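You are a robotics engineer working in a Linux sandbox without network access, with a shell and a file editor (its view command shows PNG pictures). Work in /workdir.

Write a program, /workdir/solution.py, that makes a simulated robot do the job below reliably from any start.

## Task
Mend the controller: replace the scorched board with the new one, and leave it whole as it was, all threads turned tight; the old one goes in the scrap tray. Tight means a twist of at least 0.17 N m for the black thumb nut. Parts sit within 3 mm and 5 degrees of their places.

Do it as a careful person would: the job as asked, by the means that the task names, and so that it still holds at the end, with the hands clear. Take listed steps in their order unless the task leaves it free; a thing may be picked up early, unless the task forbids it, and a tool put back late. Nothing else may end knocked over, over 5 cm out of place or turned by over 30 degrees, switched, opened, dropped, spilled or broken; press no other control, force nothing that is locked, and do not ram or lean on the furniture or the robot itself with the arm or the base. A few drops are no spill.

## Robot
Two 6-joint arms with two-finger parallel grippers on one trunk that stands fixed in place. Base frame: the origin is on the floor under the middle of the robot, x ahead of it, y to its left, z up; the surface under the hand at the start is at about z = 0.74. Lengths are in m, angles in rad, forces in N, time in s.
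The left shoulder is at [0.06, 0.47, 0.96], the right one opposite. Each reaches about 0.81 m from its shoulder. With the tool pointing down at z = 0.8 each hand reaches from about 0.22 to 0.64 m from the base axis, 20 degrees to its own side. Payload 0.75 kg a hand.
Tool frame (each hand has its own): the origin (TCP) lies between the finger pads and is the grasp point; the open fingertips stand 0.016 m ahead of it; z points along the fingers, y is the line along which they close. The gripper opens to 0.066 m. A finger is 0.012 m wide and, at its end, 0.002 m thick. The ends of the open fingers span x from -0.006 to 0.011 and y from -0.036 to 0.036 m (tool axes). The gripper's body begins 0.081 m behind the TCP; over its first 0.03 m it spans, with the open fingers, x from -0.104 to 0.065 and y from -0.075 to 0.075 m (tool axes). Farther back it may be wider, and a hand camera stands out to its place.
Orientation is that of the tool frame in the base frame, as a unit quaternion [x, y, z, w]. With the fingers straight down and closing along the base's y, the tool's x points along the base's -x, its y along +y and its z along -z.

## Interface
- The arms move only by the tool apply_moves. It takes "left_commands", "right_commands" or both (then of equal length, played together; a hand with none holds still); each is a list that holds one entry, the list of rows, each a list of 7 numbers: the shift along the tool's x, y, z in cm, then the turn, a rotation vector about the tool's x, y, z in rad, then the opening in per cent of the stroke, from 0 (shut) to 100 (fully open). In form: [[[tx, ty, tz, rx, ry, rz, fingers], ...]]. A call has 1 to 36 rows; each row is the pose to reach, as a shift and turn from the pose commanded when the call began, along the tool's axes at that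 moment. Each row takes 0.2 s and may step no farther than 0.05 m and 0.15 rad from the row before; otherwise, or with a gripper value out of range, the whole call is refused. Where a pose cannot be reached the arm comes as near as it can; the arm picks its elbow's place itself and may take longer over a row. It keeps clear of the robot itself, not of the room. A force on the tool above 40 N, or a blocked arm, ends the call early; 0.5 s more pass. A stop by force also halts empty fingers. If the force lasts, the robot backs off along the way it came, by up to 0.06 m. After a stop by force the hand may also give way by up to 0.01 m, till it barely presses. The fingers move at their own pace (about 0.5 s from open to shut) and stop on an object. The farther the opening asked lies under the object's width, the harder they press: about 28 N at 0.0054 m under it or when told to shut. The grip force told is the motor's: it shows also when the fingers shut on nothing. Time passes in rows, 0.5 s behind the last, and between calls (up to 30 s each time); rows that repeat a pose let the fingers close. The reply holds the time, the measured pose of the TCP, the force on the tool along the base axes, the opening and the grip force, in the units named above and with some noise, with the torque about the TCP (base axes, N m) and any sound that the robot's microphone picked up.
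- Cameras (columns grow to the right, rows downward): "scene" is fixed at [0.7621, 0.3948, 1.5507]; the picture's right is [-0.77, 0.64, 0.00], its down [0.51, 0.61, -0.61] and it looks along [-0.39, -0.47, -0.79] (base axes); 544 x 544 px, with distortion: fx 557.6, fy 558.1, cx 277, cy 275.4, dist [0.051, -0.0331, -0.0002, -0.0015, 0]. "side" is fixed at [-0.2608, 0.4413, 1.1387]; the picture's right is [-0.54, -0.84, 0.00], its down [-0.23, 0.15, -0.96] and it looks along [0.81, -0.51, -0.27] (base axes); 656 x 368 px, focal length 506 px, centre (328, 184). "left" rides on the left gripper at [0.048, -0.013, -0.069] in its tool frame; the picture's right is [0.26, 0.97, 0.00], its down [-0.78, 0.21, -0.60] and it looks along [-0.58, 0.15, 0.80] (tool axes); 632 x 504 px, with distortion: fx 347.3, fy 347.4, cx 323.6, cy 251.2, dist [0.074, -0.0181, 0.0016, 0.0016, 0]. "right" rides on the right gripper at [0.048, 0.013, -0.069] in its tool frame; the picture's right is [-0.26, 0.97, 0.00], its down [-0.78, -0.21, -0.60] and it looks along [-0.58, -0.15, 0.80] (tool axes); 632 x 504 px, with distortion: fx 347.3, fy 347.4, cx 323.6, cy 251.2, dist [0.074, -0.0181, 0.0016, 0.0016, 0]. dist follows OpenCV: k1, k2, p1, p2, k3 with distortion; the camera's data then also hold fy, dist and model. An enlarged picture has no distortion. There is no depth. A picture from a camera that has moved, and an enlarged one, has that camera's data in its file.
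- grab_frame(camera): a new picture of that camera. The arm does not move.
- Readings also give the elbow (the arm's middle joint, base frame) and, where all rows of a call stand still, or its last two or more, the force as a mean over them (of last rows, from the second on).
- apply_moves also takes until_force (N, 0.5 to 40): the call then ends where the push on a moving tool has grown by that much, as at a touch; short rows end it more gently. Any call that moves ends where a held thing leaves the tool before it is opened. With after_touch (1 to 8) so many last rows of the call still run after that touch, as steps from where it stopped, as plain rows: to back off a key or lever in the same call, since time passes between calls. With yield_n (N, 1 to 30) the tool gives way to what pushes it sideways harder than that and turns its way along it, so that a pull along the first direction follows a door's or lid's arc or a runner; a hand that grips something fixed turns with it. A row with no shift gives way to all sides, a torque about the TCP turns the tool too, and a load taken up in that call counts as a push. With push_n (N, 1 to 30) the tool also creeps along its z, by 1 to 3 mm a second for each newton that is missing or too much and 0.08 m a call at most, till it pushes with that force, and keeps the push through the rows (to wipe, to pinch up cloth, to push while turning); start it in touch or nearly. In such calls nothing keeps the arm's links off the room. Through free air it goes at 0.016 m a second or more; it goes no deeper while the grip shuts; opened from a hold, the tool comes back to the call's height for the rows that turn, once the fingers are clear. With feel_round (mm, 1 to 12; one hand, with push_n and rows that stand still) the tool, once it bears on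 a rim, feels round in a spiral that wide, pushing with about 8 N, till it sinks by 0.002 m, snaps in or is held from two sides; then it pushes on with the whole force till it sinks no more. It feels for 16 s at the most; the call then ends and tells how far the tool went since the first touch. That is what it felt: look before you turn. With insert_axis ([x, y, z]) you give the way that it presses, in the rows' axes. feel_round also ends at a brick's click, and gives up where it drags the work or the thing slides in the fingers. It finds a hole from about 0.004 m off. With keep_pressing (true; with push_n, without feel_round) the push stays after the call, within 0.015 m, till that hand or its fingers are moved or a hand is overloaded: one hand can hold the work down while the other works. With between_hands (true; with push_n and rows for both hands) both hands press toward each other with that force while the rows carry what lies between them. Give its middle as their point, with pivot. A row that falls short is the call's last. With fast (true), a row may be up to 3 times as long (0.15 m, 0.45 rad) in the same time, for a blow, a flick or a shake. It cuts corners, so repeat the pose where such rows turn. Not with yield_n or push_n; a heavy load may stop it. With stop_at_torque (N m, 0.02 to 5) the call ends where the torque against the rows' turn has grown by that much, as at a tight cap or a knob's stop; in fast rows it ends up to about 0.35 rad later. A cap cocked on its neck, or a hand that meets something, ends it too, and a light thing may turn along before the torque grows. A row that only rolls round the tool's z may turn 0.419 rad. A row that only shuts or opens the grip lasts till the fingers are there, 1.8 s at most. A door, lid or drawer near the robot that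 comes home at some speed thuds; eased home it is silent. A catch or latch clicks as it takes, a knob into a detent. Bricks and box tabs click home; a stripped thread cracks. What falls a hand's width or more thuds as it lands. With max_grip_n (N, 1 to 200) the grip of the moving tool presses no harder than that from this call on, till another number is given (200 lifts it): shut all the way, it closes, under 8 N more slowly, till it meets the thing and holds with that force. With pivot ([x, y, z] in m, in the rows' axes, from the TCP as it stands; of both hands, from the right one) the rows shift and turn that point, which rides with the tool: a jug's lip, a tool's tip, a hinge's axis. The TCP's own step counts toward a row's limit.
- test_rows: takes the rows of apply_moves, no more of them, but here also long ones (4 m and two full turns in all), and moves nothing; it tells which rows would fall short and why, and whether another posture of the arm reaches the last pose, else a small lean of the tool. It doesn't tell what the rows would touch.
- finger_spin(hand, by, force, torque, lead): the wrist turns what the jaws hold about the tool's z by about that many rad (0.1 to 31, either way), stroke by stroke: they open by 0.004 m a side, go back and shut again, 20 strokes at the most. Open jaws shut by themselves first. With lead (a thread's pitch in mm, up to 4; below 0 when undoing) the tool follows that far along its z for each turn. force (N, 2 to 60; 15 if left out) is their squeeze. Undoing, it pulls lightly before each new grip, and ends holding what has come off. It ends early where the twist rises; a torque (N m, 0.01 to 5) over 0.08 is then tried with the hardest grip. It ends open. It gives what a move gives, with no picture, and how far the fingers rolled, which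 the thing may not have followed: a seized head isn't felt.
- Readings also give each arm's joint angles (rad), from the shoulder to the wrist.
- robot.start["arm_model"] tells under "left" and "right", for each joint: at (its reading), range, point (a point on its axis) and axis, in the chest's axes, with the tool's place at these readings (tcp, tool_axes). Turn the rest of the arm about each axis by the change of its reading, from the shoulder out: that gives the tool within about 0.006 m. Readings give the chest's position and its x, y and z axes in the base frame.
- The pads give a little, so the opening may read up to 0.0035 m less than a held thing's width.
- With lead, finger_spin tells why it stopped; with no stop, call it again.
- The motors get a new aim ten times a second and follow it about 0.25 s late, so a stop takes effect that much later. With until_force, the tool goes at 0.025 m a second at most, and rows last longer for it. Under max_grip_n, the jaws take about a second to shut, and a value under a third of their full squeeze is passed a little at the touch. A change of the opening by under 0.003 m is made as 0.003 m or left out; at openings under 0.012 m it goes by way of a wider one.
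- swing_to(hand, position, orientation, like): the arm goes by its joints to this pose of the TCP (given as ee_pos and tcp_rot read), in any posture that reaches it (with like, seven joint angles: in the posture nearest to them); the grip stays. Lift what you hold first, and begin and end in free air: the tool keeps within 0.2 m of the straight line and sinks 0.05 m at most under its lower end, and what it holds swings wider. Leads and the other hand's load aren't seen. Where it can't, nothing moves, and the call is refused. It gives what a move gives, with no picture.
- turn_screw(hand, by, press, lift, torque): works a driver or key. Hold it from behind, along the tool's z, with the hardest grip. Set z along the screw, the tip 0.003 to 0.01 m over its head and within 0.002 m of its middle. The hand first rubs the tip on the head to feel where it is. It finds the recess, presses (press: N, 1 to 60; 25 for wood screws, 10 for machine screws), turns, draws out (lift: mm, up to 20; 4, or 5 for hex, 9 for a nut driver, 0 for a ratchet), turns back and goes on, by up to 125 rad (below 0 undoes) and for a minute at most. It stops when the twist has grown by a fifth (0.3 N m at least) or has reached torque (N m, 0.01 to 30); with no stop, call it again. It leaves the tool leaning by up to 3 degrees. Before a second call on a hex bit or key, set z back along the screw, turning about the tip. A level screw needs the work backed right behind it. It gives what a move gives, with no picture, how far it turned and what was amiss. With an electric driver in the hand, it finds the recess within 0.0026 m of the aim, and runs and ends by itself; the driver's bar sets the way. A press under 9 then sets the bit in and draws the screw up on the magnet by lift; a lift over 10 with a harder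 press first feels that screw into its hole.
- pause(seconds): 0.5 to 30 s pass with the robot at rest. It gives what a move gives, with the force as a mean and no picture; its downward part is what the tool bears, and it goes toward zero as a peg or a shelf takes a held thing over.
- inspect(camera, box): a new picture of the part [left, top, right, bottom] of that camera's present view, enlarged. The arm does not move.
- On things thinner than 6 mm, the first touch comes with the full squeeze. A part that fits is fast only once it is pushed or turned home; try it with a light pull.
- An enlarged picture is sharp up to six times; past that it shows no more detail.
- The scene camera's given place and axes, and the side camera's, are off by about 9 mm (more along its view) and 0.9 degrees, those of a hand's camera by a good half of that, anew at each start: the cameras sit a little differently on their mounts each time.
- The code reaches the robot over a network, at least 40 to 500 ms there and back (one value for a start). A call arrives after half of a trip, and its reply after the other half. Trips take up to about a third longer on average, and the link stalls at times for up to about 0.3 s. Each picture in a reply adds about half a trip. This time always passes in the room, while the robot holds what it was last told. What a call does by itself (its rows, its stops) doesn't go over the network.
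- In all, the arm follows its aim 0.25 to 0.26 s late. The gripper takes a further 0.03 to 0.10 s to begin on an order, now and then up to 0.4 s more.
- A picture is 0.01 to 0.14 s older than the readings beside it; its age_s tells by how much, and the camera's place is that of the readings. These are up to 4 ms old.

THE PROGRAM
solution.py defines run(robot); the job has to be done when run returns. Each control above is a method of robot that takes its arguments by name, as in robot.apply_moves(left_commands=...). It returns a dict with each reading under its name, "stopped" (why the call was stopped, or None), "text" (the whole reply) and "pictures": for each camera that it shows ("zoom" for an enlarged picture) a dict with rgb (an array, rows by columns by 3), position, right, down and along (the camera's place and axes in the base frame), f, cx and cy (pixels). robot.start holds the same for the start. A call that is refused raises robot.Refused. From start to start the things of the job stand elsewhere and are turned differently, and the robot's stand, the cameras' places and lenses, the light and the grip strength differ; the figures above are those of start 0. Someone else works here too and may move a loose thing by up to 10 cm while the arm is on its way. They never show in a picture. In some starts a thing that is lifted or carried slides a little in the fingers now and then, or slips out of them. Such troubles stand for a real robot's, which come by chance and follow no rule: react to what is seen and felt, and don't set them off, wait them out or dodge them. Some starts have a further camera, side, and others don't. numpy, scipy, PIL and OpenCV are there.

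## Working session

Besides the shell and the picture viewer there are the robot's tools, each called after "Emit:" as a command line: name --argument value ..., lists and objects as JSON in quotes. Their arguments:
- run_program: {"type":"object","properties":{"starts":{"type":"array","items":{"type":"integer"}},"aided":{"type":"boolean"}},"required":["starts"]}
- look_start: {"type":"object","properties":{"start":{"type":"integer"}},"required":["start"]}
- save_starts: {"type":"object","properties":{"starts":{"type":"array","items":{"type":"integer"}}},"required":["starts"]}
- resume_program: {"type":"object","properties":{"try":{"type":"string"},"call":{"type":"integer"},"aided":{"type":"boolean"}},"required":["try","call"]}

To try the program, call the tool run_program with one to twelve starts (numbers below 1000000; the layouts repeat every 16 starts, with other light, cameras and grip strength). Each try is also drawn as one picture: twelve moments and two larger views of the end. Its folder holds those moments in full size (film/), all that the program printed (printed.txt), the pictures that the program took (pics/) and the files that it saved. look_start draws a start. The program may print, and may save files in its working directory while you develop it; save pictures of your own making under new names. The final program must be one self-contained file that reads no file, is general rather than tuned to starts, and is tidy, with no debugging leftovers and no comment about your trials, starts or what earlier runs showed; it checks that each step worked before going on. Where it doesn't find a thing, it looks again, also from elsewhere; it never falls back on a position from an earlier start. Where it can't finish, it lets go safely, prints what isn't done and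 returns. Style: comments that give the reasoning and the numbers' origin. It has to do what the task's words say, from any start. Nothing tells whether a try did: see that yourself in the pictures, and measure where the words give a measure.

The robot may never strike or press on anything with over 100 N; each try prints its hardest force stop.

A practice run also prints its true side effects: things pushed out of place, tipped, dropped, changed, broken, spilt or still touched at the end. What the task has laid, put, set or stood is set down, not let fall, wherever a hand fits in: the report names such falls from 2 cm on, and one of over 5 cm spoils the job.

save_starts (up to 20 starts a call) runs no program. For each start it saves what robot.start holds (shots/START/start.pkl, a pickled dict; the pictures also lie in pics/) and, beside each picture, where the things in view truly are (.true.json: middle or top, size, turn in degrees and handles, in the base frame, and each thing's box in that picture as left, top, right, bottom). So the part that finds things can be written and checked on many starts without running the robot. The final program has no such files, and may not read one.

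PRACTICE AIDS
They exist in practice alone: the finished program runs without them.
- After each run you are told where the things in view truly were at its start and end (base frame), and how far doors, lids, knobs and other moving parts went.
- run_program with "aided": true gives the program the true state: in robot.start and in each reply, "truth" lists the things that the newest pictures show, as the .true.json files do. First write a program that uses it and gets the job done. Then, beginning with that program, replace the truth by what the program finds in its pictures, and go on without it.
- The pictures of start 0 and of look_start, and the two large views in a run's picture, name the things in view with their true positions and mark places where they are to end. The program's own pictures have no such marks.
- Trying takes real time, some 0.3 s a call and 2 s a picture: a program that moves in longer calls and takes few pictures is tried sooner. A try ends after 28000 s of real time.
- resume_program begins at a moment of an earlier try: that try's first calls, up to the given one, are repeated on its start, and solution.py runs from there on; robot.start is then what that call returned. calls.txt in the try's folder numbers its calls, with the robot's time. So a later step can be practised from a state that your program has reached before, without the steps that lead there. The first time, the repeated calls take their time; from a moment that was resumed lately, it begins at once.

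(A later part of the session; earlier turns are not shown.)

```bash
cd /workdir && cat src/h_job.py
```

```text
# ---------------------------------------------------------------------------
# The job.
# ---------------------------------------------------------------------------

PITCH = 1 * MM      # of the studs' thread
THREAD = (STUD_TOP - PLINTH - HOOD_HEIGHT) * MM     # what stands out of the hood
SWING = 2.8         # rad either way that the wrist may roll, of its 3.05
ROUND_NUT = 0.034   # the fingers' opening round a nut
TRIES = 6           # at each step
# What the fingers read when they are shut on a part: its size, less the give of the pads.
NUT_WIDTH, FAN_WIDTH, POST_WIDTH = (0.017, 0.024), (0.036, 0.043), (0.004, 0.011)
BOARD_WIDTH, BOARD_THICKNESS, WALL_WIDTH = (0.033, 0.049), (0.008, 0.014), (-0.002, 0.004)
# Just above the bench the hand can lean 35 degrees to its bulky side and 42 to its camera's.
# A part that is picked up the one way and set down the other is turned up by their sum.
LEAN, BACK_LEAN = 35, 42


def pinch(point, heading, lean=0.0, flipped=False):
    """The pose that brings the middle of the pads' ends to a point (mm)."""
    return hand_down(np.array(point) * MM, heading, lean * DEG, flipped) @ at_mm(-3, 0, -10)


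def fan_grips(foot, across):
    """The fan by two of its sides, with the fingertips 3 mm above the hood."""
    return [(0.004 * abs(np.sin(heading - np.pi / 2)) + 0.0005 * abs(lean),
             pinch((0, 0, foot + HOOD_HEIGHT + 9), heading, lean))
            for heading in np.arange(4) * np.pi / 2 if across or abs(np.sin(heading)) > 0.5
            for lean in (0, -12, 12)]


def nut_grip(heading):
    """The knurled head between the fingertips, with the wrist's roll on its axis."""
    return hand_down((0, 0, 19 * MM), heading)


def nut_grips(nut):
    return [(0.002 * abs(heading), nut_grip(heading - yaw_of(nut.pose))) for heading in np.arange(-5, 7) * np.pi / 6]


def face_grips():
    """A board by its heat sink and its chips, so that its edges are free for the guides."""
    return [(0.003 * (heading < 0) + 0.0005 * abs(lean), pinch((3, 0, BOARD_HEIGHT - 10), heading, lean))
            for heading in (np.pi / 2, -np.pi / 2) for lean in (0, -10, 10, -20, 20)]


def pull_grips(x):
    """The board at x by its edges, above the guides, with the hand leaning off toward -x."""
    return [(cost, pinch((x, 0, 54), 0, lean, flipped))
            for cost, lean, flipped in ((0, 25, False), (0.006, 35, True), (0.01, 45, True))]


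def hold_grips(x):
    """The board or post at x, with the hand leaning off the other way and its bulk outward."""
    return [(cost, pinch((x, 0, 58), np.pi, lean, True)) for cost, lean in ((0, 45), (0.004, 38))]


def pinch_points(part):
    """The points (mm), headings and leans by which a hand can take a part as it lies: the nut by
    its head; the hood by its fan, on its side also from top to rim, on its fan by an end wall."""
    leans = 0, 18, LEAN
    if part.size[0] < 0.02:
        y, z = {0: (0, 10.5), 52: (1, 13), 90: (4, 12.3), 180: (0, 8.5)}[part.lie]
        return [((0, y * abs(np.sin(heading)), z), heading, leans)
                for heading in np.arange(-180, 180, 90 if part.lie % 180 else 30) * DEG]
    # Other leans than these would brush the hood's walls.
    return {0: [((0, 0, 71), heading, leans) for heading in np.arange(4) * np.pi / 2],
            90: [((0, 34, 38), -np.pi / 2, leans[1:]), ((0, -7, 63), 0, (-18, 0, 18))],
            132: [((x, -26, 51), -np.pi / 2, (-18, 0)) for x in (-75, 75)],
            180: [((x, 0, 62), heading, leans) for x in (-75, 75) for heading in (-np.pi / 2, np.pi / 2)]}[part.lie]


def any_grips(part):
    return [(0.0002 * abs(lean), pinch(point, heading, lean, flipped))
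            for point, heading, leans in pinch_points(part) for lean in leans for flipped in (False, True)]


def jaws(part):
    """The opening round a loose part, what the fingers may read on it, and their squeeze (N)."""
    if part.size[0] < 0.02:
        return ROUND_NUT, (0.01, NUT_WIDTH[1]), 15
    return (0.03, WALL_WIDTH, 200) if part.tilt > 90 else (STROKE, (FAN_WIDTH[0], 0.063), 200)


class Job(Cell):

    def __init__(self, robot):
        super().__init__(robot)
        self.controller = self.new_thing(Thing, "controller", None, None, (78, 38, 89), 150)
        self.rest = self.new_thing(Thing, "card rest", rest_shape().join(board_shape(), REST_SEAT), REST_MARKS,
                                   (30, 35, 58), 120, 1.5)
        self.tray = self.new_thing(Thing, "scrap tray", tray_shape(), TRAY_MARKS, (75, 55, 28), 70, 3)
        self.hood = self.new_thing(Part, "hood", loose_hood_shape(), HOOD_LIES, 120)
        self.nuts = [self.new_thing(Part, f"{side} nut", nut_shape(), NUT_LIES, 24, 2) for side in ("left", "right")]
        self.old = self.new_thing(Thing, "scorched board", board_shape(0), None, (9, 23, 50), 60)
        self.new = self.new_thing(Thing, "new board", board_shape(1), None, (9, 23, 50), 60)
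        self.controller.weight = 6.5
        self.nuts_on, self.hood_on, self.boards = {0: 0.0, 1: 0.0}, True, {0: 0, 1: 0, 2: 0}
        self.facing, self.slot = np.eye(4), None
        self.overview, self.home, self.workplace = [], None, None
        self.dress()

    def dress(self):
        """Makes the controller's model what the controller now is."""
        if self.hood_on:
            self.controller.shape, self.controller.marks = shut_shape(self.nuts_on), SHUT_MARKS
        else:
            self.controller.shape = Shape().join(open_shape(self.boards), self.facing)
            self.controller.marks = OPEN_MARKS

    def seat(self, slot):
        return self.facing @ BOARD_SEATS[slot]

    # ----- looking round and planning -----

    def survey(self):
        """Between them the views show every part of the bench clear of the fingers. If something
        isn't found, the next round looks from farther ahead and farther out."""
        pictures, further = self.overview, 0.005 * len(self.overview)
        self.left.move(hand_down((0.3, 0.34, BENCH + 0.3)), 0.03, STROKE)
        for hand in (self.right, self.left):
            for x, y, heading, lean in ((0.36, 0.3, -0.3, -0.4), (0.3, 0.15, -0.3, 0), (0.25, 0.03, 0.3, 0),
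                                        (0.3, 0.15, 0.3, -0.4)):
                place = (x + 0.6 * further, (y + further) * hand.side, BENCH + 0.3)
                hand.move(hand_down(place, -heading * hand.side, lean), 0.02, STROKE)
                hand.knows_fingers = hand.knows_fingers or hand.find_fingers()
                pictures.append(hand.photo())
            hand.move(hand_down((0.3, 0.34 * hand.side, BENCH + 0.28)), 0.03)
            if not hand.knows_fingers:
                raise Upset(f"the {hand.name} camera doesn't show its fingers")
        for thing in (self.controller, self.rest, self.tray):
            self.estimate.set(thing.name, (0.4, 0, -np.pi / 2), (1, 1, 1))
            fits = [fit for fit in (self.search(picture, thing, 0.55) for picture in pictures) if fit]
            if not fits:
                raise Upset(f"the {thing.name} isn't found")
            best = max(fits, key=lambda fit: fit.merit)
            self.adopt(best, thing)
            for fit in fits:
                if fit is not best:
                    self.look(fit.picture, thing)
        for picture in pictures:
            self.chart.add(picture, self.standing())

    def carrier(self, place, heights):
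        """How well, by which hand and with which grip the controller can be brought to a place."""
        options = []
        for hand in (self.right, self.left):
            for cost, grip in fan_grips(PLINTH, True):
                if min(hand.ease(at @ grip) for at in (self.controller.pose, place)) > 0:
                    worth = min(self.comfort(hand, at @ grip, heights, STROKE) for at in (self.controller.pose, place))
                    swing = abs(hand.angles_for(place @ grip)[5] - hand.angles_for(self.controller.pose @ grip)[5])
                    # Past half a metre out, the shoulder is near its limit with this load.
                    strain = sum(max(hand.overhang(at @ grip) - 0.5, 0) for at in (self.controller.pose, place))
                    options.append((worth - cost - 0.02 * (swing > np.pi) - 0.15 * strain, hand, grip))
        return max(options, key=lambda option: option[0], default=(-1, None, None))

    def needs(self):
        """The work at the controller: each a hand, the poses that would do, and its opening."""
        return ([(self.right, [(0, seat @ nut_grip(np.pi / 2))], ROUND_NUT) for seat in NUT_SEATS]
                + [(self.left, pull_grips(x), STROKE) for x in (SLOTS[2], SLOTS[0])]
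                + [(self.right, hold_grips(x), STROKE) for x in (STUD_X, SLOTS[2])])

    def plan(self):
        """Picks where to work. Both hands have to get at the controller, and each reaches only
        a little past the middle, so it may have to be drawn nearer."""
        here = self.controller.pose
        others = self.standing(self.controller)
        heights = self.chart.heights(others)
        places = [flat(x, y, BENCH, yaw * DEG) for x in np.arange(0.24, 0.5, 0.015)
                  for y in np.arange(-0.15, 0.07, 0.015) for yaw in range(-120, -44, 15)]
        costs = [0.008 + 0.02 * norm(gap(here, at)[:3]) + 0.004 * abs(yaw_of(at) + np.pi / 2) for at in places]
        best, choice = NO_WAY, None
        for cost, place in sorted(zip([0] + costs, [here] + places), key=lambda item: item[0]):
            if cost and heights[self.chart.footprint(self.controller, 0.02, place)].any():
                continue
            worth = AMPLE
            for hand, goals, opening in self.needs():
                if worth - cost > best:
                    worth = min(worth, self.choose(hand, place, goals, opening, (), heights)[0])
            if cost and worth - cost > best:
                # Carry it low: a way over other things counts against a place.
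                way = [pose(here[:3, 3] + share * gap(here, place)[:3], rot(gap(here, place)[3:] * share) @ here[:3, :3])
                       for share in (0.25, 0.5, 0.75)]
                over = max(heights[self.chart.footprint(self.controller, 0.005, at)].max() for at in way)
                worth = min(worth, self.carrier(place, heights)[0] + 0.01) - 0.3 * over
            if worth - cost > best:
                best, choice = worth - cost, place
        if choice is None:
            raise Trouble("there is no room where both hands could work")
        print('plan', best, tw(here), tw(choice))  #dbg
        return choice

    def bring_near(self):
        if self.controller.stands:
            self.workplace = self.plan()
        self.move_controller(self.workplace)

    def move_controller(self, place):
        """Carries it by the fan, a finger's width above the bench."""
        hand = next((hand for hand in (self.right, self.left) if hand.held is self.controller), None)
        if hand is None:
            if norm(gap(self.controller.pose, place) * (1, 1, 1, 0.1, 0.1, 0.1)) < 0.008:
                return
            _, hand, grip = self.carrier(place, self.chart.heights(self.standing(self.controller)))
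            if hand is None:
                raise Trouble("no hand can carry the controller to its place")
            self.withdraw(self.left if hand is self.right else self.right)
            self.reach_for(hand, self.controller, [(0, grip)], STROKE, [(0.06, 0.006), (0.022, 0.002), (0, 0.0012)])
            self.clasp(hand, FAN_WIDTH)
            if self.home is None:
                self.home = self.controller.pose
            hand.hold(self.controller, inv(grip))
            hand.move(raised(hand.pose, 0.014), 0.003)
            hand.check_grasp()
        self.set_down(hand, place)
        self.chart.add(self.find(hand, self.controller).picture, self.standing())

    def workspace(self):
        """Points that the hands will take up while they change the board."""
        middle, spare = self.controller.pose, self.rest.pose @ REST_SEAT
        work = [(hand, middle @ self.choose(hand, middle, goals, opening, [self.controller])[1])
                for hand, goals, opening in self.needs()[2:]]
        work.append((self.right, spare @ self.choose(self.right, spare, face_grips(), 0.03, [self.rest])[1]))
        return np.vstack([carry(at, np.vstack([hand.body, hand.finger_points(0.03)])) for hand, at in work])

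    def parking(self, part, takers, busy):
        """The bare spot nearest to the controller that holds none of the busy points, and where
        each of the takers (a hand and its grips) gets at a part. The margins shrink until there
        is one; if there is none even then, it gives None."""
        middle, small = self.controller.pose, part is not self.hood
        spots = [flat(x, y, BENCH, yaw * DEG) for x in np.arange(0.22, 0.6, 0.015) for y in np.arange(-0.5, 0.12, 0.015)
                 for yaw in range(-180, 180, 30)]
        spots.sort(key=lambda at: norm(at[:3, 3] - middle[:3, 3])
                   + 0.03 * abs(wrap(yaw_of(at) - (0 if small else yaw_of(middle)))))
        for margin, slack in ((0.04, 0), (0.025, 0), (0.012, 0), (0.01, 0.008)):
            heights = self.chart.heights(self.standing(part), slack)
            for spot in spots:
                if heights[self.chart.cells(spot[None, :3, 3])] or heights[self.chart.footprint(part, margin, spot)].any():
                    continue
                if not part.covers(busy, margin / 2, spot) and all(
                        self.choose(hand, raised(spot, rise), grips, STROKE, (), heights)[0] > margin / 2
                        for rise in (0, 0.1) for hand, grips in takers):
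                    return spot
        return None

    def park(self, hand, wishes=(), busy=np.zeros((0, 3))):
        """Sets a part down, if it can where the right hand gets at it by the first of the wished
        sets of grips, else by the next."""
        holder = hand, [(0, inv(hand.grasp))]
        for takers in [[holder, (self.right, grips)] for grips in wishes] + [[holder]]:
            spot = self.parking(hand.held, takers, busy)
            print('  parking', len(takers), spot is not None and tw(spot), 'cpu %.0f' % time.process_time())  #dbg
            if spot is not None:
                return self.set_down(hand, spot)
        raise Trouble(f"there is no bare spot for the {hand.held.name}")

    # ----- picking up loose parts, however they have come to lie -----

    def next_grips(self, part):
        """The right hand's grips for fitting a part, or for turning it up if it is tipped."""
        if part.lie:
            return [(0, pinch(point, heading, max(leans), True)) for point, heading, leans in pinch_points(part)
                    if part.lie == 180 or np.sin(heading) < -0.9]
        if part is not self.hood:
            return nut_grips(part)
        return [(cost + np.clip(0.02 - self.right.ease(self.controller.pose @ HOOD_SEAT @ grip), 0, 0.04), grip)
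                for cost, grip in fan_grips(0, False)]

    def take(self, hand, part, grips, slack=0.0):
< truncated lines 271-497 >
...er.stirred(0.002)
        self.track(puller, controller)
        self.let_go(holder, 0.03 if at_post else STROKE, 0.04)
        self.withdraw(holder)

    def lay_in_tray(self):
        """Lays the old board down, tipped as near to flat as the hand can lean."""
        hand = self.left
        self.find(hand, self.tray, 0.27)
        # Tip it away from the side that the hand is on, until the hand leans 30 degrees past upright.
        lean = np.arcsin(inv(hand.grasp)[0, 2])
        tip = np.sign(lean) * min(abs(lean) + 32 * DEG, 75 * DEG)
        lying = at_mm(-25 * np.sin(tip), 0, 5) @ pose(turn=rot(EY * tip))
        goals = [(0.002 * abs(np.sin(heading)), flat(0, 0, 0, heading) @ lying @ inv(hand.grasp))
                 for heading in np.arange(12) * np.pi / 6]
        goal = self.choose(hand, self.tray.pose, goals, 0.06, [self.tray])[1] @ hand.grasp
        self.travel(hand, raised(self.tray.pose @ goal, 0.05) @ inv(hand.grasp))
        hand.check_grasp()
        hand.move(raised(self.tray.pose @ goal, 0.007) @ inv(hand.grasp), 0.003)
        self.touch_down(hand, self.tray.pose @ goal)
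        self.let_go(hand, 0.056, 0.06)

    def scrap_board(self):
        if self.left.held:
            self.lay_in_tray()
        fit = self.find(self.left, self.tray)
        self.withdraw(self.left)
        # Lying flat, the board covers a fifth of these points on the yellow floor.
        floor = [(x, y, 4) for x in range(-60, 61, 4) for y in range(-40, 41, 4)]
        print('  tray', fit.share_of("yellow", floor))  #dbg
        if fit.share_of("yellow", floor) > 0.94:
            raise Trouble("the scorched board isn't seen in the tray")

    # ----- putting it together -----

    def take_board(self):
        hand = self.right
        fit = self.find(hand, self.rest, 0.17)
        turned = Fit(fit.picture, self.rest.shape, fit.seen @ flat(0, 0, 0, np.pi), spread(0.001, 0.01), fit.picture.fingers)
        print('facing', fit.merit, turned.merit)  #dbg
        if turned.merit > fit.merit:
            self.adopt(turned, self.rest)
        seat = self.controller.pose @ self.seat(self.slot)
        grips = [(cost + max(0, 0.015 - hand.ease(seat @ grip)), REST_SEAT @ grip) for cost, grip in face_grips()]
        grip = self.reach_for(hand, self.rest, grips, 0.028, [(0.045, 0.004), (0.022, 0.0015), (0, 0.0008)])
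        self.clasp(hand, BOARD_THICKNESS)
        hand.hold(self.new, inv(grip) @ REST_SEAT)
        self.rest.shape, self.rest.size[2] = rest_shape(), 22 * MM
        hand.ease_to(raised(hand.pose, 0.03))
        self.track(hand, self.rest)

    def fit_board(self):
        hand, controller, seat = self.right, self.controller, self.seat(self.slot)
        mouth = (GUIDE_TOP - SLOT_FLOOR) * MM
        if self.slot in self.boards:
            # It stands in its guides, but isn't home yet.
            grip = self.reach_for(hand, controller, [(cost, raised(seat, 0.004) @ grip) for cost, grip in face_grips()],
                                  0.022, [(0.045, 0.004), (0.022, 0.0015), (0, 0.0008)])
            self.clasp(hand, BOARD_THICKNESS)
            grasp = inv(grip) @ raised(seat, 0.004)
        else:
            if hand.held is not self.new:
                self.take_board()
            self.travel(hand, raised(controller.pose @ seat, 0.085) @ inv(hand.grasp))
            self.close_in(hand, controller, seat, [(0.08, 0.004), (mouth + 0.014, 0.0012), (mouth + 0.004, 0.0007)])
            self.work_in(hand, controller.pose @ seat, mouth)
            grasp = hand.grasp
            hand.hold(None, None)
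            self.boards[self.slot] = 1
            self.dress()
        home = controller.pose @ seat @ inv(grasp)
        hand.heard = ""
        hand.ease_to(home, relax=False)
        for force in (10, 16, 21, 26, 30):
            hand.press(force, home)
            print('  push', force, tw(gap(home, hand.pose)), hand.force, hand.heard)  #dbg
            if "snap" in hand.heard:
                break
        self.let_go(hand, 0.02, 0.05)
        controller.stirred(0.002)
        fit = self.track(hand, controller)
        print('  proud', self.proud(fit) * 1e3)  #dbg
        if "snap" not in hand.heard and self.proud(fit) > 0.002:
            raise Upset("the new board isn't home")

    def proud(self, fit):
        """How far the new board stands above its seat, in the picture of a fit of the controller."""
        seat = fit.seen @ self.seat(self.slot)
        board = seek(fit.picture, self.new.shape, [seat @ pose(EZ * height) for height in (0, 0.003, 0.006)],
                     0.001, spread((0.0005, 0.0005, 0.01), 0.005), fit.picture.fingers)
        return (inv(seat) @ board.seen)[2, 3]

    def fit_hood(self):
        hand, controller = self.right, self.controller
        if self.hood_on:    # but not known to be seated
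            self.raise_hood()
        else:
            self.fetch(self.hood)
        over = (STUD_TOP - PLINTH + 12) * MM

        def target(height):
            return raised(controller.pose @ HOOD_SEAT, height) @ inv(hand.grasp)
        # The hood hides the base from straight above, so look from a little beyond it.
        beyond = inv(hand.grasp)[:3, 0] * (-0.045, -0.045, 0)
        self.travel(hand, raised(controller.pose @ pose(beyond) @ HOOD_SEAT, over + 0.01) @ inv(hand.grasp))
        self.close_in(hand, controller, pose(beyond) @ HOOD_SEAT, [(over + 0.01, 0.005)])
        hand.move(target(over), 0.001)
        hand.follow(hand.path(target(0.03), 0.01))
        hand.move(target(0.014), 0.0006, tries=6)
        print('  hood', tw(gap(target(0), hand.pose)), hand.force)  #dbg
        self.work_in(hand, controller.pose @ HOOD_SEAT, THREAD + 0.002)
        hand.ease_to(target(-0.003))
        print('  hood', tw(gap(target(0), hand.pose)), hand.force)  #dbg
        self.hood_on = True
        self.dress()
        self.let_go(hand, STROKE, 0.04)
        self.track(hand, controller)

    def start_nut(self, stud):
        """Half a turn, from the camera on one side of the hood to the other. From there it shows
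        enough edges to aim by, and from 24 mm up the stud shows past the nut."""
        hand, controller, nut = self.right, self.controller, self.nuts[stud]
        self.fetch(nut)
        hand.hold(nut, inv(nut_grip(0)))    # it is round, so its turn in the fingers doesn't count
        for _ in range(3):
            self.travel(hand, raised(controller.pose @ NUT_SEATS[stud], THREAD + 0.024) @ nut_grip(np.pi / 2), within=0.003)
            self.track(hand, controller)
            end = hand.angles[5]
            hand.roll(max(end - np.pi, -SWING) - end)
            seat = self.over_nut(stud, 0) @ inv(nut_grip(0))
            self.close_in(hand, controller, seat, [(THREAD + 0.024, 0.0015)])
            hand.move(raised(controller.pose @ seat, THREAD + 0.004) @ inv(hand.grasp), 0.0007, tries=7)
            print('  aim', tw(inv(controller.pose @ seat) @ hand.pose @ hand.grasp), end)  #dbg
            hand.ease_to(raised(controller.pose @ seat, THREAD - 0.003) @ inv(hand.grasp), relax=False)
            print('  on', tw(inv(controller.pose @ seat) @ hand.pose @ hand.grasp), hand.force)  #dbg
            hand.roll(end - hand.angles[5])
            if not self.is_free(stud):
                hand.hold(None, None)
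                self.nuts_on[stud] = THREAD - PITCH
                self.dress()
                return
        raise Upset(f"the {nut.name} doesn't take its thread")

    def fit_nut(self, stud):
        hand, nut = self.right, self.nuts[stud]
        if stud in self.nuts_on:
            self.reach_nut(stud)
        else:
            self.start_nut(stud)
        # It runs down with next to no torque, until it meets the hood.
        for _ in range(10):
            self.wind_back(stud, -SWING)
            if not self.wind(stud, SWING, 18, stop_at_torque=0.06):
                break
        else:
            raise Upset(f"the {nut.name} doesn't run down")
        if self.nuts_on[stud] > 1.5 * PITCH and (self.gauge(stud) or 0) > 1.5 * PITCH:
            self.undo_nut(stud)
            raise Upset(f"the {nut.name} jams short of the hood")
        self.nuts_on[stud] = 0.0
        # Tight is 0.17 N m. Ask for a quarter more, or for less where the fingers slip under that.
        for torque in (0.21, 0.21, 0.195, 0.18, 0.18, 0.175):
            self.wind_back(stud, -1.0)
            if not self.wind(stud, 0.4, 200, step=0.07, stop_at_torque=torque):
                break
        else:
            raise Upset(f"the {nut.name} doesn't get tight")
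        self.let_go(hand, ROUND_NUT, 0.03)

    def put_back(self):
        if self.home is not None:
            self.move_controller(self.home)
        self.count_nuts()
        for hand in (self.right, self.left):
            self.withdraw(hand)
        if len(self.nuts_on) < 2:
            raise Trouble("a nut isn't seen on its stud")

    # ----- the steps, and what to do when one goes wrong -----

    def steps(self):
        return [("look round", self.survey),
                ("bring the controller within reach", self.bring_near),
                ("undo the left nut", lambda: self.undo_nut(0)),
                ("undo the right nut", lambda: self.undo_nut(1)),
                ("lift off the hood", self.lift_hood),
                ("tell which board is scorched", self.tell_scorched),
                ("pull the scorched board", self.pull_board),
                ("lay it in the scrap tray", self.scrap_board),
                ("fit the new board", self.fit_board),
                ("put the hood on", self.fit_hood),
                ("tighten the left nut", lambda: self.fit_nut(0)),
                ("tighten the right nut", lambda: self.fit_nut(1)),
                ("put the controller back in its place", self.put_back)]

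    def nearer(self, point):
        """The hand to look at a point with; the other one is taken aside."""
        hand, other = sorted((self.right, self.left), key=lambda hand: (
            hand.held is self.hood, point[1] * hand.side < 0.1 * (hand is self.left)))
        self.withdraw(other)
        return hand

    def locate(self, thing):
        """Searches the bench for a thing that has got away, outward from where it was. How a
        part lies shows only from near by, and best at a slant."""
        last = thing.middle
        points = [np.array((x, y, BENCH)) for x in (0.26, 0.39, 0.52) for y in (-0.4, -0.2, 0, 0.2, 0.4)]
        for point in sorted([last] + points, key=lambda point: norm(point - last)):
            if not self.spot(self.view(self.nearer(point), point, 0.33), thing, 0.3 + norm(point - last)):
                continue
            for slant in (0.4, 0):
                picture = self.view(self.nearer(thing.middle), thing.middle, 0.11 + 2 * thing.size[0], slant)
                thing.lost = True
                if self.spot(picture, thing, 0.03):
                    print('  located', thing.name, thing.tilt, tw(thing.pose))  #dbg
                    return self.withdraw(self.left)
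        raise Trouble(f"the {thing.name} isn't found")

    def count_nuts(self):
        """A nut that has got away may be on its stud, and one that should be there may be gone."""
        fit = self.find(self.nearer(self.controller.middle), self.controller)
        for stud, nut in enumerate(self.nuts):
            seat = raised(NUT_SEATS[stud], self.nuts_on.get(stud, THREAD))
            head = carry(seat, np.array(NUT_MARKS["dark"]) * MM)
            if hidden(fit.picture.fingers, np.zeros(3), carry(fit.seen, head)).any():
                continue
            dark = fit.share_of("dark", head / MM)
            print('  count', stud, dark)  #dbg
            if dark > 0.7 and nut.lost:
                self.nuts_on[stud], nut.stands, nut.lost = THREAD - PITCH, False, False
            elif dark < 0.3 and stud in self.nuts_on:
                del self.nuts_on[stud]
                nut.put(self.controller.pose @ seat, 0.03)
                nut.lost = True
        self.dress()

    def check_hood(self):
        """A hood that has got away may have fallen over the studs."""
        picture = self.view(self.nearer(self.controller.middle), self.controller.middle, 0.25)
        self.hood_on = True
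        self.dress()
        self.controller.stirred(0.003)
        if picture and self.look(picture, self.controller):
            self.hood.stands = self.hood.lost = False
        else:
            self.hood_on = False
            self.dress()

    def back_off(self):
        """Notes what has fallen, lets go of what is fixed, and gets the hands clear."""
        for hand in (self.right, self.left):
            hand.take(self.robot.pause(seconds=0.5))
            if hand.held and hand.width < 0.003:
                print('DROP', hand.held.name, tw(hand.pose @ hand.grasp))  #dbg
                hand.held.put(hand.pose @ hand.grasp, 0.03)
                hand.held.lost = True
                hand.hold(None, None)
            if not hand.held and hand.opening == 0:
                hand.press(0)
                hand.grip(min(hand.width + 0.014, STROKE))
            if hand.pose[2, 3] < BENCH + 0.14:
                hand.move(raised(hand.pose, 0.03) if hand.held else hand.pose @ pose(-EZ * 0.05))

    def recover(self):
        self.back_off()
        if self.hood.lost:
            self.check_hood()
        if self.workplace is not None and self.hood_on and self.controller.stands and not self.right.held:
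            self.count_nuts()
        for thing in self.standing():
            if thing.lost:
                if thing.marks is None:
                    raise Trouble(f"the {thing.name} has fallen")
                self.locate(thing)

    def attempt(self, step):
        for tries_left in reversed(range(TRIES)):
            try:
                if tries_left < TRIES - 1:
                    self.recover()
                return step()
            except Upset as upset:
                if not tries_left:
                    raise Trouble(upset) from upset
                print(f"Trying again, since {upset}.")

    def give_up(self):
        """Sets down what the hands hold, and takes them aside."""
        with suppress(Upset):
            self.back_off()
        for hand in (self.right, self.left):
            with suppress(Upset, Trouble):
                if hand.held is self.controller:
                    self.set_down(hand, self.home)
                elif hand.held:
                    self.park(hand)
            with suppress(Upset):
                self.withdraw(hand)


def run(robot):
    job = Job(robot)
    steps = job.steps()
    for number, (_, step) in enumerate(steps):
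        try:
            job.attempt(step)
        except Trouble as trouble:
            job.give_up()
            print(f"Stopped, since {trouble}. Not done: {'; '.join(name for name, _ in steps[number:])}.")
            return
    print("The new board is in, both nuts are tight, and the scorched board lies in the scrap tray.")
```

```bash
cd /workdir && sed -n 265,500p src/h_job.py
```

```text
        if part is not self.hood:
            return nut_grips(part)
        return [(cost + np.clip(0.02 - self.right.ease(self.controller.pose @ HOOD_SEAT @ grip), 0, 0.04), grip)
                for cost, grip in fan_grips(0, False)]

    def take(self, hand, part, grips, slack=0.0):
        """Picks a part up, if the hand gets at it by any of the grips."""
        opening, width, force = jaws(part)
        heights = self.chart.heights(self.standing(part), slack)
        if self.choose(hand, part.pose, grips, opening, (), heights)[0] < NO_WAY:
            return False
        self.withdraw(self.left if hand is self.right else self.right)
        grip = self.reach_for(hand, part, grips, opening, [(0.07, 0.006), (0.02, 0.0015), (0, 0.0008)], heights)
        print('  take', hand.name, part.name, part.tilt, slack, tw(part.pose), tw(grip))  #dbg
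        self.clasp(hand, width, force)
        hand.hold(part, inv(grip))
        hand.move(raised(hand.pose, 0.02))
        hand.check_grasp()
        return True

    def turn_up(self, part):
        """Tips the model of the held part, so that it will be set down that way."""
        hand = self.right
        # Upside down it is alike from every side that it can be taken from.
        x, y, z = inv(hand.first_grasp)[:3, 0]
        own = hand.first_grasp @ flat(0, 0, 0, np.arctan2(y, x) + np.pi / 2) @ part.frame
        part.lay(max(part.tilt - round(np.arcsin(z) / DEG) - BACK_LEAN, 0))
        hand.hold(part, own @ inv(part.frame))

    def fetch(self, part):
        """Takes a loose part in the right hand, upright. One that is tipped is first turned up.
        One that is hard to get at is first brought into the open, by whichever hand can and, if
        need be, with less room to spare."""
        slacks = 0, 0.008, 0.016
        for moves in range(8):
            for hand in (self.right, self.left):
                if hand.held:
                    self.park(hand, (self.next_grips(part), any_grips(part)))
                    part.lost = True
            if part.lost:
                self.locate(part)
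            if any(self.take(self.right, part, self.next_grips(part), slack) for slack in slacks[:moves + 1]):
                if not part.tilt:
                    return
                self.turn_up(part)
            elif not any(self.take(hand, part, any_grips(part), slack)
                         for slack in slacks for hand in (self.right, self.left)):
                raise Trouble(f"no hand gets at the {part.name}")
        raise Trouble(f"the {part.name} can't be stood upright")

    def stow(self, part):
        """Parks a part that has come off out of the way of the work, and the nuts so that they
        leave room for the hood. One that has fallen may stay, unless it is in the way."""
        busy = self.workspace()
        if part.stands and not part.covers(busy, 0.01, part.pose):
            return
        if part.tilt or self.right.held is not part:
            self.fetch(part)
        if self.slot is None and part is not self.hood:
            kept = self.parking(self.hood, [(self.right, fan_grips(0, False))], busy)
            if kept is not None:
                busy = np.vstack([busy, carry(raised(kept, 0.005), block_points(*self.hood.block(0.03)))])
        self.park(self.right, busy=busy)

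    # ----- taking it apart -----

    def over_nut(self, stud, height):
        """The grip of a nut that high on its stud, with the hand rolled as it is now."""
        heading = yaw_of(inv(self.controller.pose) @ self.right.pose) + np.pi
        return raised(NUT_SEATS[stud], height) @ nut_grip(heading)

    def reach_nut(self, stud):
        self.withdraw(self.left)
        grip = raised(NUT_SEATS[stud], self.nuts_on[stud]) @ nut_grip(np.pi / 2)
        self.reach_for(self.right, self.controller, [(0, grip)], ROUND_NUT, [(0.05, 0.006), (0.02, 0.002)])

    def wind_back(self, stud, to):
        """Lets go of a nut, rolls the wrist back to that angle, and centres on the nut anew."""
        hand = self.right
        hand.roll(to - hand.angles[5], ROUND_NUT)
        self.close_in(hand, self.controller, self.over_nut(stud, self.nuts_on[stud]), [(0, 0.001)])

    def wind(self, stud, to, force, pull=0.0, **options):
        """Turns a nut until the wrist is at that angle; tells whether it got there."""
        hand, before = self.right, self.right.angles[5]
        if pull:
            self.clasp(hand, NUT_WIDTH, force)
            hand.press(-pull)
        done = hand.roll(to - before, 0, max_grip_n=force, **options)
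        print('  wind %.2f M %.2f w %.4f F %.0f' % (hand.angles[5] - before, hand.torque, hand.width, hand.reply['right_grasp_force']), hand.force)  #dbg
        if not NUT_WIDTH[0] < hand.width < NUT_WIDTH[1]:
            raise Upset("the fingers missed the nut")
        self.nuts_on[stud] = np.clip(self.nuts_on[stud] - (hand.angles[5] - before) / (2 * np.pi) * PITCH, 0, THREAD)
        self.dress()
        self.controller.stirred(0.0007)
        return done

    def gauge(self, stud):
        """How high the nut in the fingers is over its seat, or None if it or the hood doesn't
        show. If the nut holds while it is pulled, that end of the controller hangs by it."""
        hand, nut, controller = self.right, self.nuts[stud], self.controller
        picture = hand.photo()
        held = hand.eye @ (hand.grasp if hand.held else inv(nut_grip(0)))
        standing, doubt = self.estimate.expect(*self.view_of(picture, controller))
        found = (inv(standing) @ held)[:3, 3]
        caught = raised(NUT_SEATS[stud], self.nuts_on.get(stud, THREAD - PITCH))[:3, 3]
        slope = (found - caught)[2] / (caught[0] + np.sign(caught[0]) * controller.size[0])
        hanging = standing @ pose(found, rot(-EY * slope)) @ pose(-caught)
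        hood = seek(picture, shut_shape({other: height for other, height in self.nuts_on.items() if other != stud}),
                    [standing, hanging], 0.003, doubt + spread(0.5 * MM, 0.006),
                    picture.fingers + Shape().join(nut.shape, held).solids)
        seat = hood.seen @ NUT_SEATS[stud]
        height = (inv(seat) @ held)[2, 3]
        fit = seek(picture, nut.shape, [seat @ pose(EZ * (height + more)) for more in ladder(0.006, 0.003)],
                   0.006, spread((0.002, 0.002, 0.01), 0.01), picture.fingers)
        print('  gauge %.2f/%d %.2f/%d' % (hood.share, hood.count, fit.share, fit.count), tw(inv(seat) @ fit.seen), 'hand %.1f rise %.1f' % (height * 1e3, (found - caught)[2] * 1e3), tw(inv(standing) @ hood.seen), self.right.force); shot(picture, hood, 'gauge')  #dbg
        return (inv(seat) @ fit.seen)[2, 3] if min(hood.share, fit.share) > 0.5 else None

    def is_free(self, stud):
        """A light pull on the nut in the fingers: does it leave the stud? Going up reads 3 N of
        friction, and half the controller's weight adds 3 N. That and the picture have to agree."""
        hand = self.right
        held = hand.grasp if hand.held else inv(nut_grip(0))
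        start = (raised(self.controller.pose @ NUT_SEATS[stud], THREAD - PITCH) @ inv(held))[2, 3]
        for lift in (0.008, 0.011, 0.012, 0.014):
            hand.ease_to(raised(hand.pose, start + lift - hand.pose[2, 3]), relax=False)
            light, height = hand.force[2] > -4.7, self.gauge(stud)
            free = light if height is None else height > THREAD + 0.002
            if height is not None and free == light:
                break
        if not free:
            hand.ease_to(raised(hand.pose, start - hand.pose[2, 3]))
        self.controller.stirred(0.001)
        return free

    def undo_nut(self, stud):
        hand, nut = self.right, self.nuts[stud]
        if self.nuts_on == {0: 0, 1: 0} and norm(gap(self.controller.pose, self.workplace)[:3]) > 0.025:
            self.bring_near()
        if stud in self.nuts_on:
            self.reach_nut(stud)
            for _ in range(12):
                self.wind_back(stud, SWING)
                # A nut that is pressed down jams at the thread's end, so draw it up toward there.
                self.wind(stud, -SWING, 15 if self.nuts_on[stud] else 200, 2.0 * (self.nuts_on[stud] > THREAD - 2.5 * PITCH))
                # Never let go of a nut that is off.
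                if self.nuts_on[stud] > THREAD - 1.1 * PITCH and self.is_free(stud):
                    break
            else:
                raise Trouble(f"the {nut.name} doesn't come off")
            del self.nuts_on[stud]
            self.dress()
            hand.hold(nut, inv(nut_grip(0)))
            hand.move(raised(hand.pose, 0.015))
            hand.check_grasp()
        self.stow(nut)

    def raise_hood(self):
        """Takes it by the fan and straight up, until its rim is over the studs."""
        hand = self.right
        self.withdraw(self.left)
        grip = self.reach_for(hand, self.controller, fan_grips(PLINTH, False), STROKE,
                              [(0.06, 0.006), (0.022, 0.002), (0, 0.0008)])
        self.clasp(hand, FAN_WIDTH)
        self.hood.lay(0)
        hand.hold(self.hood, inv(grip) @ HOOD_SEAT)
        self.hood_on = False
        self.dress()
        start = hand.pose
        hand.ease_to(raised(start, 0.012), relax=False)
        hand.follow(hand.path(raised(start, (STUD_TOP - PLINTH + 16) * MM), 0.01), free=False)
        self.controller.stirred(0.001)
        hand.check_grasp()

    def lift_hood(self):
        if self.hood_on:
            self.raise_hood()
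        self.stow(self.hood)

    def tell_scorched(self):
        """Sound boards have bright heat sinks; the scorched one's is burnt brown."""
        fit = self.find(self.right, self.controller, 0.19)
        picture = fit.picture
        turned = Fit(picture, self.controller.shape, fit.seen @ flat(0, 0, 0, np.pi), spread(0.001, 0.01), picture.fingers)
        print('facing', fit.merit, turned.merit)  #dbg
        if turned.merit > fit.merit:
            self.facing, fit = self.facing @ flat(0, 0, 0, np.pi), turned
        fins = np.array([(x, y, BOARD_HEIGHT) for x in (2, 4, 6, 8) for y in 4.78 * np.arange(-3, 4)]) * MM
        light = np.array([np.median(picture.sample(picture.project(carry(fit.seen @ seat, fins)))[..., 0])
                          for seat in BOARD_SEATS])
        print('sinks', light)  #dbg
        if np.sort(light)[0] > 0.75 * np.sort(light)[1]:
            raise Upset("no board looks scorched")
        self.slot = int(light.argmin())
        self.boards = {slot: int(slot != self.slot) for slot in range(3)}
        self.dress()

    def pull_board(self):
        """The socket holds with about 8 N and the open controller weighs 5.5 N, so the right
        hand keeps it down, by the last board or else by the post, while the left one pulls."""
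        puller, holder, controller = self.left, self.right, self.controller
        if self.slot not in self.boards:
            return self.withdraw(holder)
        x = self.seat(self.slot)[0, 3] / MM
        last = max(self.seat(slot)[0, 3] / MM for slot in range(3))
        at_post = x == last
        pull = self.choose(puller, controller.pose, pull_grips(x), STROKE, [controller])[1]
        hold = self.choose(holder, controller.pose, hold_grips(STUD_X if at_post else last), STROKE, [controller])[1]
        self.withdraw(holder)
        self.find(puller, controller, 0.19)
        self.travel(puller, controller.pose @ pull @ at_mm(0, 0, -70))
        self.reach_for(holder, controller, [(0, hold)], 0.03 if at_post else STROKE,
                       [(0.06, 0.006), (0.025, 0.002), (0, 0.001)])
        self.clasp(holder, POST_WIDTH if at_post else BOARD_WIDTH, 200 if at_post else 20)
        holder.press(6)
        print('  hold', holder.force, tw(gap(holder.pose, controller.pose @ hold)))  #dbg
        controller.stirred(0.002)
        self.close_in(puller, controller, pull, [(0.04, 0.004), (0.018, 0.002), (0, 0.0008)])
        self.clasp(puller, BOARD_WIDTH, 20)
        start = puller.pose
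        for rise in (0.008, 0.016, 0.026, 0.036):
            puller.ease_to(raised(start, rise), relax=False)
            print('  pull', rise, tw(gap(start, puller.pose)), puller.force, puller.width, puller.heard)  #dbg
        holder.take(puller.reply)
        if puller.width < BOARD_WIDTH[0] or (puller.pose - start)[2, 3] < 0.015 or (
                holder.pose - controller.pose @ hold)[2, 3] > 0.008:
            puller.ease_to(start)
            raise Upset("the scorched board doesn't come out")
        puller.hold(self.old, inv(pull) @ self.seat(self.slot))
        del self.boards[self.slot]
        self.dress()
        puller.move(raised(start, 0.065), 0.003)
        controller.stirred(0.002)
        self.track(puller, controller)
        self.let_go(holder, 0.03 if at_post else STROKE, 0.04)
        self.withdraw(holder)
```

```bash
cd /workdir && cat src/g_hands.py
```

```text
# ---------------------------------------------------------------------------
# Finding, fetching and setting down.
# ---------------------------------------------------------------------------

AMPLE = 0.03    # more reach or room to spare than this is of no further use
NO_WAY = -0.05  # the worth of a pose with no reach or room to spare lies under this


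class Cell:
    """Both hands and the things on the bench."""

    def __init__(self, robot):
        self.robot, self.estimate, self.chart = robot, Estimate(), Chart()
        self.left, self.right = (Hand(robot, name, self.estimate) for name in ("left", "right"))
        self.things = []

    def new_thing(self, kind, name, *model):
        self.things.append(kind(name, self.estimate, *model))
        return self.things[-1]

    def standing(self, *but):
        return [thing for thing in self.things if thing.stands and thing not in but]

    def screens(self, picture, thing):
        hand, screens = picture.hand, Shape()
        if hand.held:
            screens.join(hand.held.shape, hand.eye @ hand.grasp, edges=False)
        for other in self.standing(thing):
            screens.join(other.shape, inv(hand.camera(picture.angles)) @ other.pose, edges=False)
        return picture.fingers + screens.solids

    def view_of(self, picture, thing):
        """The unknowns that a thing's pose in a picture's camera depends on, and how."""
        def model(error, place):
            return inv(picture.hand.camera(picture.angles, error)) @ on_bench(place)
        return [picture.hand.name, thing.name], model

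    def believe(self, picture, thing, fit):
        """Corrects a thing's place and the arm's errors by a fit."""
        # Fit again with next to no prior, so that the filter doesn't count its own guess twice.
        fit = Fit(picture, thing.shape, fit.seen, spread(0.005, 0.03), self.screens(picture, thing), reach=2)
        # The fit takes its points' errors as independent, but an edge's points share theirs.
        noise = (6 * fit.doubt + spread(0.2 * MM, 0.002)) * thing.roughness ** 2
        expected, doubt = self.estimate.expect(*self.view_of(picture, thing))
        miss = to_twist(inv(expected) @ fit.seen)
        odd = miss @ np.linalg.solve(doubt + noise, miss)
        print('  see', picture.hand.name[0], thing.name, '%.2f/%d' % (fit.share, fit.count), tw(inv(expected) @ fit.seen), 'chi %.0f' % odd); shot(picture, fit, thing.name)  #dbg
        if odd > 22:     # chance gives that once in a thousand looks: the thing has been moved
            # If the fit doesn't even stand level on the bench, it is a false one.
            if fit.count < thing.least / 2 or miss[2:5] @ np.linalg.solve((doubt + noise)[2:5, 2:5], miss[2:5]) > 35:
                return None
            self.estimate.loosen(thing.name, [norm(miss[:2]), norm(miss[:2]), abs(miss[5])])
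        self.estimate.update(*self.view_of(picture, thing), fit.seen, noise)
        thing.lost = False
        return fit

    def sight(self, picture, thing):
        """Fits a thing near where it is expected. Gives the fit, or None."""
        guess, doubt = self.estimate.expect(*self.view_of(picture, thing))
        doubt = doubt + spread(0.5 * MM, 0.003)
        screens = self.screens(picture, thing)
        for _ in range(2):
            sigma = np.sqrt(np.diag(doubt))
            # A fit finds its way from 3 per cent off in distance and 2 degrees off in yaw.
            guesses = [pose(guess[:3, 3] * farther) @ guess @ flat(0, 0, 0, turn)
                       for farther in ladder(2.5 * sigma[:3].max() / norm(guess[:3, 3]), 0.05)
                       for turn in ladder(2.5 * sigma[5] * (thing.size[0] > 0.02), 0.06)]
            fit = seek(picture, thing.shape, guesses, 3 * sigma[:3].max() + 0.002, doubt, screens)
            if fit and fit.share > 0.55 and fit.count > max(thing.least / 6, 12):
                return fit
            doubt = doubt + spread(np.array([5, 5, 1]) * MM, np.array([0.005, 0.005, 0.06]))
        print('  MISS', picture.hand.name[0], thing.name, fit and '%.2f/%d' % (fit.share, fit.count)); shot(picture, fit, 'MISS')  #dbg
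        return None

    def look(self, picture, thing):
        fit = self.sight(picture, thing)
        return fit and self.believe(picture, thing, fit)

    def search(self, picture, thing, radius, share=0.6):
        """The best fit of a thing within a radius of its last place, or None."""
        camera, last, small = picture.hand.camera(picture.angles), thing.pose, thing.size[0] < 0.02
        # The parts drawn on the leaflet look like real ones, but don't lie on the bench.
        grid = np.s_[::2 - small, ::2 - small]
        places = self.chart.places[grid][self.chart.bench()[grid]]
        places = places[(np.linalg.norm(places - last[:3, 3], axis=1) < radius) & (places[:, 0] > 0.15)]
        for other in self.standing(thing):
            if not other.lost:
                places = places[~self.chart.footprint(other, 0.004)[self.chart.cells(places)]]
        places = places[picture.holds(picture.project(carry(inv(camera), places)))]
        yaws = yaw_of(last) + (np.zeros(1) if small else np.arange(-90, 90, 10) * DEG)
        turns = ladder(0.07 * (not small), 0.07)
        if thing.tilt % 180:    # on its side it points some way, which its marks don't tell
            turns = np.arange(0, 360, 20) * DEG if small else np.r_[turns, turns + np.pi]
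        screens, fits = self.screens(picture, thing), []
        for found in scan(picture, camera, thing.marks, places, yaws, screens) if len(places) else ():
            guess = inv(camera) @ found
            guesses = [pose(guess[:3, 3] * farther) @ guess @ flat(0, 0, 0, turn)
                       for farther in ladder(0.1, 0.05) for turn in turns]
            fits.append(seek(picture, thing.shape, guesses, 0.015, spread(0.012, 0.05), screens, keep=2))
        fits = [fit for fit in fits if fit and fit.share > share and fit.count > thing.least]
        return max(fits, key=lambda fit: fit.merit, default=None)

    def rummage(self, picture, part, radius):
        """Searches for a part in each way that it may lie, and leaves it in the likeliest."""
        fits = {}
        for tilt in part.lies:
            part.lay(tilt)
            fits[tilt] = self.search(picture, part, radius, 0.5)
        print('  lies', part.name, {t: f and '%.2f/%d' % (f.share, f.count) for t, f in fits.items()}); any(fits.values()) or shot(picture, None, 'NONE')  #dbg
        part.lay(max(fits, key=lambda tilt: fits[tilt].merit if fits[tilt] else 0))
        return fits[part.tilt]

    def adopt(self, fit, thing):
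        thing.put(fit.picture.hand.camera(fit.picture.angles) @ fit.seen, 0.03)
        return self.believe(fit.picture, thing, fit)

    def spot(self, picture, thing, radius=0.14):
        """Looks for a thing at its place, and else as far round as someone may have moved it."""
        if picture is None:
            return None
        if thing.lost and isinstance(thing, Part):
            fit = self.rummage(picture, thing, radius)
        elif fit := self.look(picture, thing):
            return fit
        else:
            fit = self.search(picture, thing, radius)
        return fit and self.adopt(fit, thing)

    def find(self, hand, thing, distance=0.22):
        """Looks at a thing from above, and from higher up if it isn't seen."""
        for distance in (distance, 0.33):
            fit = self.spot(self.view(hand, thing.middle, distance), thing)
            if fit:
                return fit
        thing.lost = True
        raise Upset(f"the {thing.name} isn't where it was")

    def view(self, hand, point, distance, slant=0.0):
        """A picture that shows a point in its upper third, above the fingers, and past other
        things. A point that is too far out is seen from nearer the shoulder, or not at all."""
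        ahead = carry(inv(hand.eye), unit((0, -0.33, 1)) * distance)
        way = (point - hand.chain.shoulder) * (1, 1, 0)
        heights = self.chart.heights(self.standing())
        poses = []
        for short, lean, turn in product((0, 0.06, 0.12), (0, 0.25, 0.5), np.arange(-4, 5) * 0.55):
            at = hand_down(point - short * unit(way), np.arctan2(way[1], way[0]) / 2 + turn, lean) @ pose(-ahead)
            sight = np.linspace(point, (at @ inv(hand.eye))[:3, 3])
            blocked = np.mean(sight[:, 2] - BENCH < heights[self.chart.cells(sight)])
            poses.append((0.25 * short + 0.02 * abs(lean - slant) + 0.004 * abs(turn) + 0.05 * blocked, at))
        worth, at = self.choose(hand, np.eye(4), poses, STROKE, (), heights)
        if worth < 1.5 * NO_WAY:
            return None
        self.travel(hand, at, None if hand.held else STROKE)
        return hand.photo()

    def room(self, hand, at, heights, opening):
        """How far a hand at that pose, with what it holds, is above the things and the bench."""
        tips = hand.finger_points(opening)
        if hand.held:
            tips = np.vstack([tips, carry(hand.grasp, block_points(*hand.held.block()))])
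        return min(self.chart.room(heights, carry(at, hand.body)),
                   self.chart.room(heights, carry(at, tips), may_touch=True))

    def comfort(self, hand, at, heights, opening):
        room = self.room(hand, at, heights, opening)
        return room if room < 0 else min(hand.ease(at), room, AMPLE)

    def choose(self, hand, place, goals, opening, but, heights=None):
        """Of poses (each with a cost, in m) in the frame `place`, the most comfortable one."""
        heights = self.chart.heights(self.standing(*but)) if heights is None else heights
        best, choice = -1.0, goals[0][1]
        for cost, goal in sorted(goals, key=lambda item: item[0]):
            if AMPLE - cost > best:
                worth = self.comfort(hand, place @ goal, heights, opening)
                worth = worth - cost if worth > 0.005 else worth - 0.1
                if worth > best:
                    best, choice = worth, goal
        return best, choice

    def travel(self, hand, target, opening=None, within=0.008):
        """Goes to a pose, and on the way rises as high as it takes to pass over everything."""
        heights = self.chart.heights(self.standing())
        wide = max(hand.width, opening or 0)
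        way = [hand.pose] + [hand.pose_at(angles) for angles in hand.path(target, 0.015)]
        needs = np.array([at[2, 3] + 0.015 - self.room(hand, at, heights, wide) for at in way])
        if hand.held:
            corners = carry(hand.grasp, block_points(*hand.held.block(), 1))
            needs = np.maximum(needs, [at[2, 3] + 0.008 + BENCH - carry(at, corners)[:, 2].min() for at in way])
        sweep = norm(gap(way[0], target) * (1, 1, 0, 0.04, 0.04, 0.04))
        if sweep > 0.01 and np.any(needs > np.array([at[2, 3] for at in way]) + 0.005):
            level = min(needs.max(), BENCH + 0.24)
            for stop in (way[0], target):
                if level > stop[2, 3] + 0.004:
                    hand.move(raised(stop, level - stop[2, 3]), 0.004, tries=2)
        hand.move(target, within, opening)

    def withdraw(self, hand):
        """Takes a hand aside, out of the other one's way."""
        self.travel(hand, hand_down((0.3, 0.34 * hand.side, BENCH + 0.25)), within=0.03)

    def track(self, hand, thing):
        """A look from where the hand is. What it holds is checked in the same picture."""
        picture = hand.photo()
        if hand.held:
            hand.check_grasp(picture)
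        fit = self.spot(picture, thing)
        if not fit:
            thing.lost = True
            raise Upset(f"the {thing.name} isn't where it was")
        return fit

    def close_in(self, hand, thing, goal, stages):
        """Brings what the hand holds over a pose in a thing's frame, or the empty hand up to it
        along its fingers. Each stage is a distance and how near the hand has to be there, going
        by a picture from that very spot."""
        def target(height):
            if hand.held:
                return raised(thing.pose @ goal, height) @ inv(hand.grasp)
            return thing.pose @ goal @ pose(-EZ * height)
        for number, (height, within) in enumerate(stages):
            for _ in range(4):
                hand.move(target(height), within, tries=7)
                fit = self.track(hand, thing)
                miss = hand.miss(target(height))
                print('  stage %.3f miss %.1f' % (height, miss * 1e3), tw(gap(hand.pose, target(height))))  #dbg
                if miss > (0.012 if number else 0.03):
                    raise Upset(f"the {thing.name} has moved")
                if miss < 1.4 * within:
                    break
        return fit

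    def reach_for(self, hand, thing, goals, opening, stages, heights=None):
        """Brings the open hand to the best of some grasps in a thing's frame, and gives it."""
        worth, goal = self.choose(hand, thing.pose, goals, opening, [thing], heights)
        if worth < NO_WAY:
            raise Upset(f"the {hand.name} hand can't get at the {thing.name}")
        self.travel(hand, thing.pose @ goal @ pose(-EZ * stages[0][0]), opening)
        self.close_in(hand, thing, goal, stages)
        return goal

    def clasp(self, hand, width, force=200):
        """Shuts the fingers on something that they should read that wide."""
        hand.grip(0, force)
        print('  clasp', hand.name[0], hand.width, hand.reply[hand.name + '_grasp_force'])  #dbg
        if not width[0] < hand.width < width[1]:
            raise Upset(f"the {hand.name} hand's grip reads {hand.width / MM:.0f} mm")

    def touch_down(self, hand, place):
        """Lowers the held thing at a place until it is borne: the hand stops short, or is pushed
        by three times what friction reads. A part that has yet to settle is only just touched
        down, and drawn along its lowest edge, so that it rolls toward upright."""
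        settles = hand.held.tilt not in hand.held.lies
        for depth in (0.002, 0.006, 0.01, 0.014)[:2 if settles else 4]:
            target, before = place @ pose((0, -depth * settles, -depth)) @ inv(hand.grasp), hand.pose[2, 3]
            hand.ease_to(target)
            print('  touch', depth, tw(gap(hand.pose, target)), hand.force)  #dbg
            stuck = before - hand.pose[2, 3] < 0.002 < hand.pose[2, 3] - target[2, 3]
            if hand.force[2] > 9 or (depth > 0.002 and stuck):
                break

    def work_in(self, hand, seat, mouth):
        """Lowers the held thing toward a seat, through a mouth that high above it. The fits
        leave only tenths of a millimetre, so where it bears on the rim it is wiggled."""
        def level(height):
            return raised(seat, height) @ inv(hand.grasp)
        hand.ease_to(level(mouth - 0.009), relax=False)
        for sway in (1.5, 2.2, 3, 4, 0):
            print('  in', tw(inv(seat) @ hand.pose @ hand.grasp), hand.force)  #dbg
            # On a rim the arm's give lets it read up to 3 mm lower than it is.
            if hand.pose[2, 3] < level(mouth - 0.005)[2, 3]:
                return
            if sway:
                hand.wiggle(sway * MM, (0.5 + 0.4 * sway) * DEG, seat)
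        raise Upset(f"the {hand.held.name} doesn't go in")

    def let_go(self, hand, opening, rise):
        hand.hold(None, None)
        hand.press(0)
        hand.grip(opening)
        hand.move(hand.pose @ pose(-EZ * rise))

    def set_down(self, hand, place):
        """Stands the held thing on the bench, and makes sure that it stands."""
        thing = hand.held
        self.travel(hand, raised(place, 0.012) @ inv(hand.grasp))
        hand.check_grasp()
        hand.move(raised(place, 0.007) @ inv(hand.grasp), 0.002)
        self.touch_down(hand, place)
        # Its place is known by the hand, so it shares that arm's errors.
        thing.put(hand.pose @ hand.grasp, 0.03)
        self.estimate.update([hand.name, thing.name], lambda error, at: inv(hand.pose_at(hand.angles, error)) @ on_bench(at),
                             hand.grasp, spread(0.002, 0.04))
        self.let_go(hand, min(hand.width + 0.026, STROKE), 0.05)
        if thing.tilt:
            thing.lost = True   # it settles into one of its lies
        else:
            self.track(hand, thing)
```

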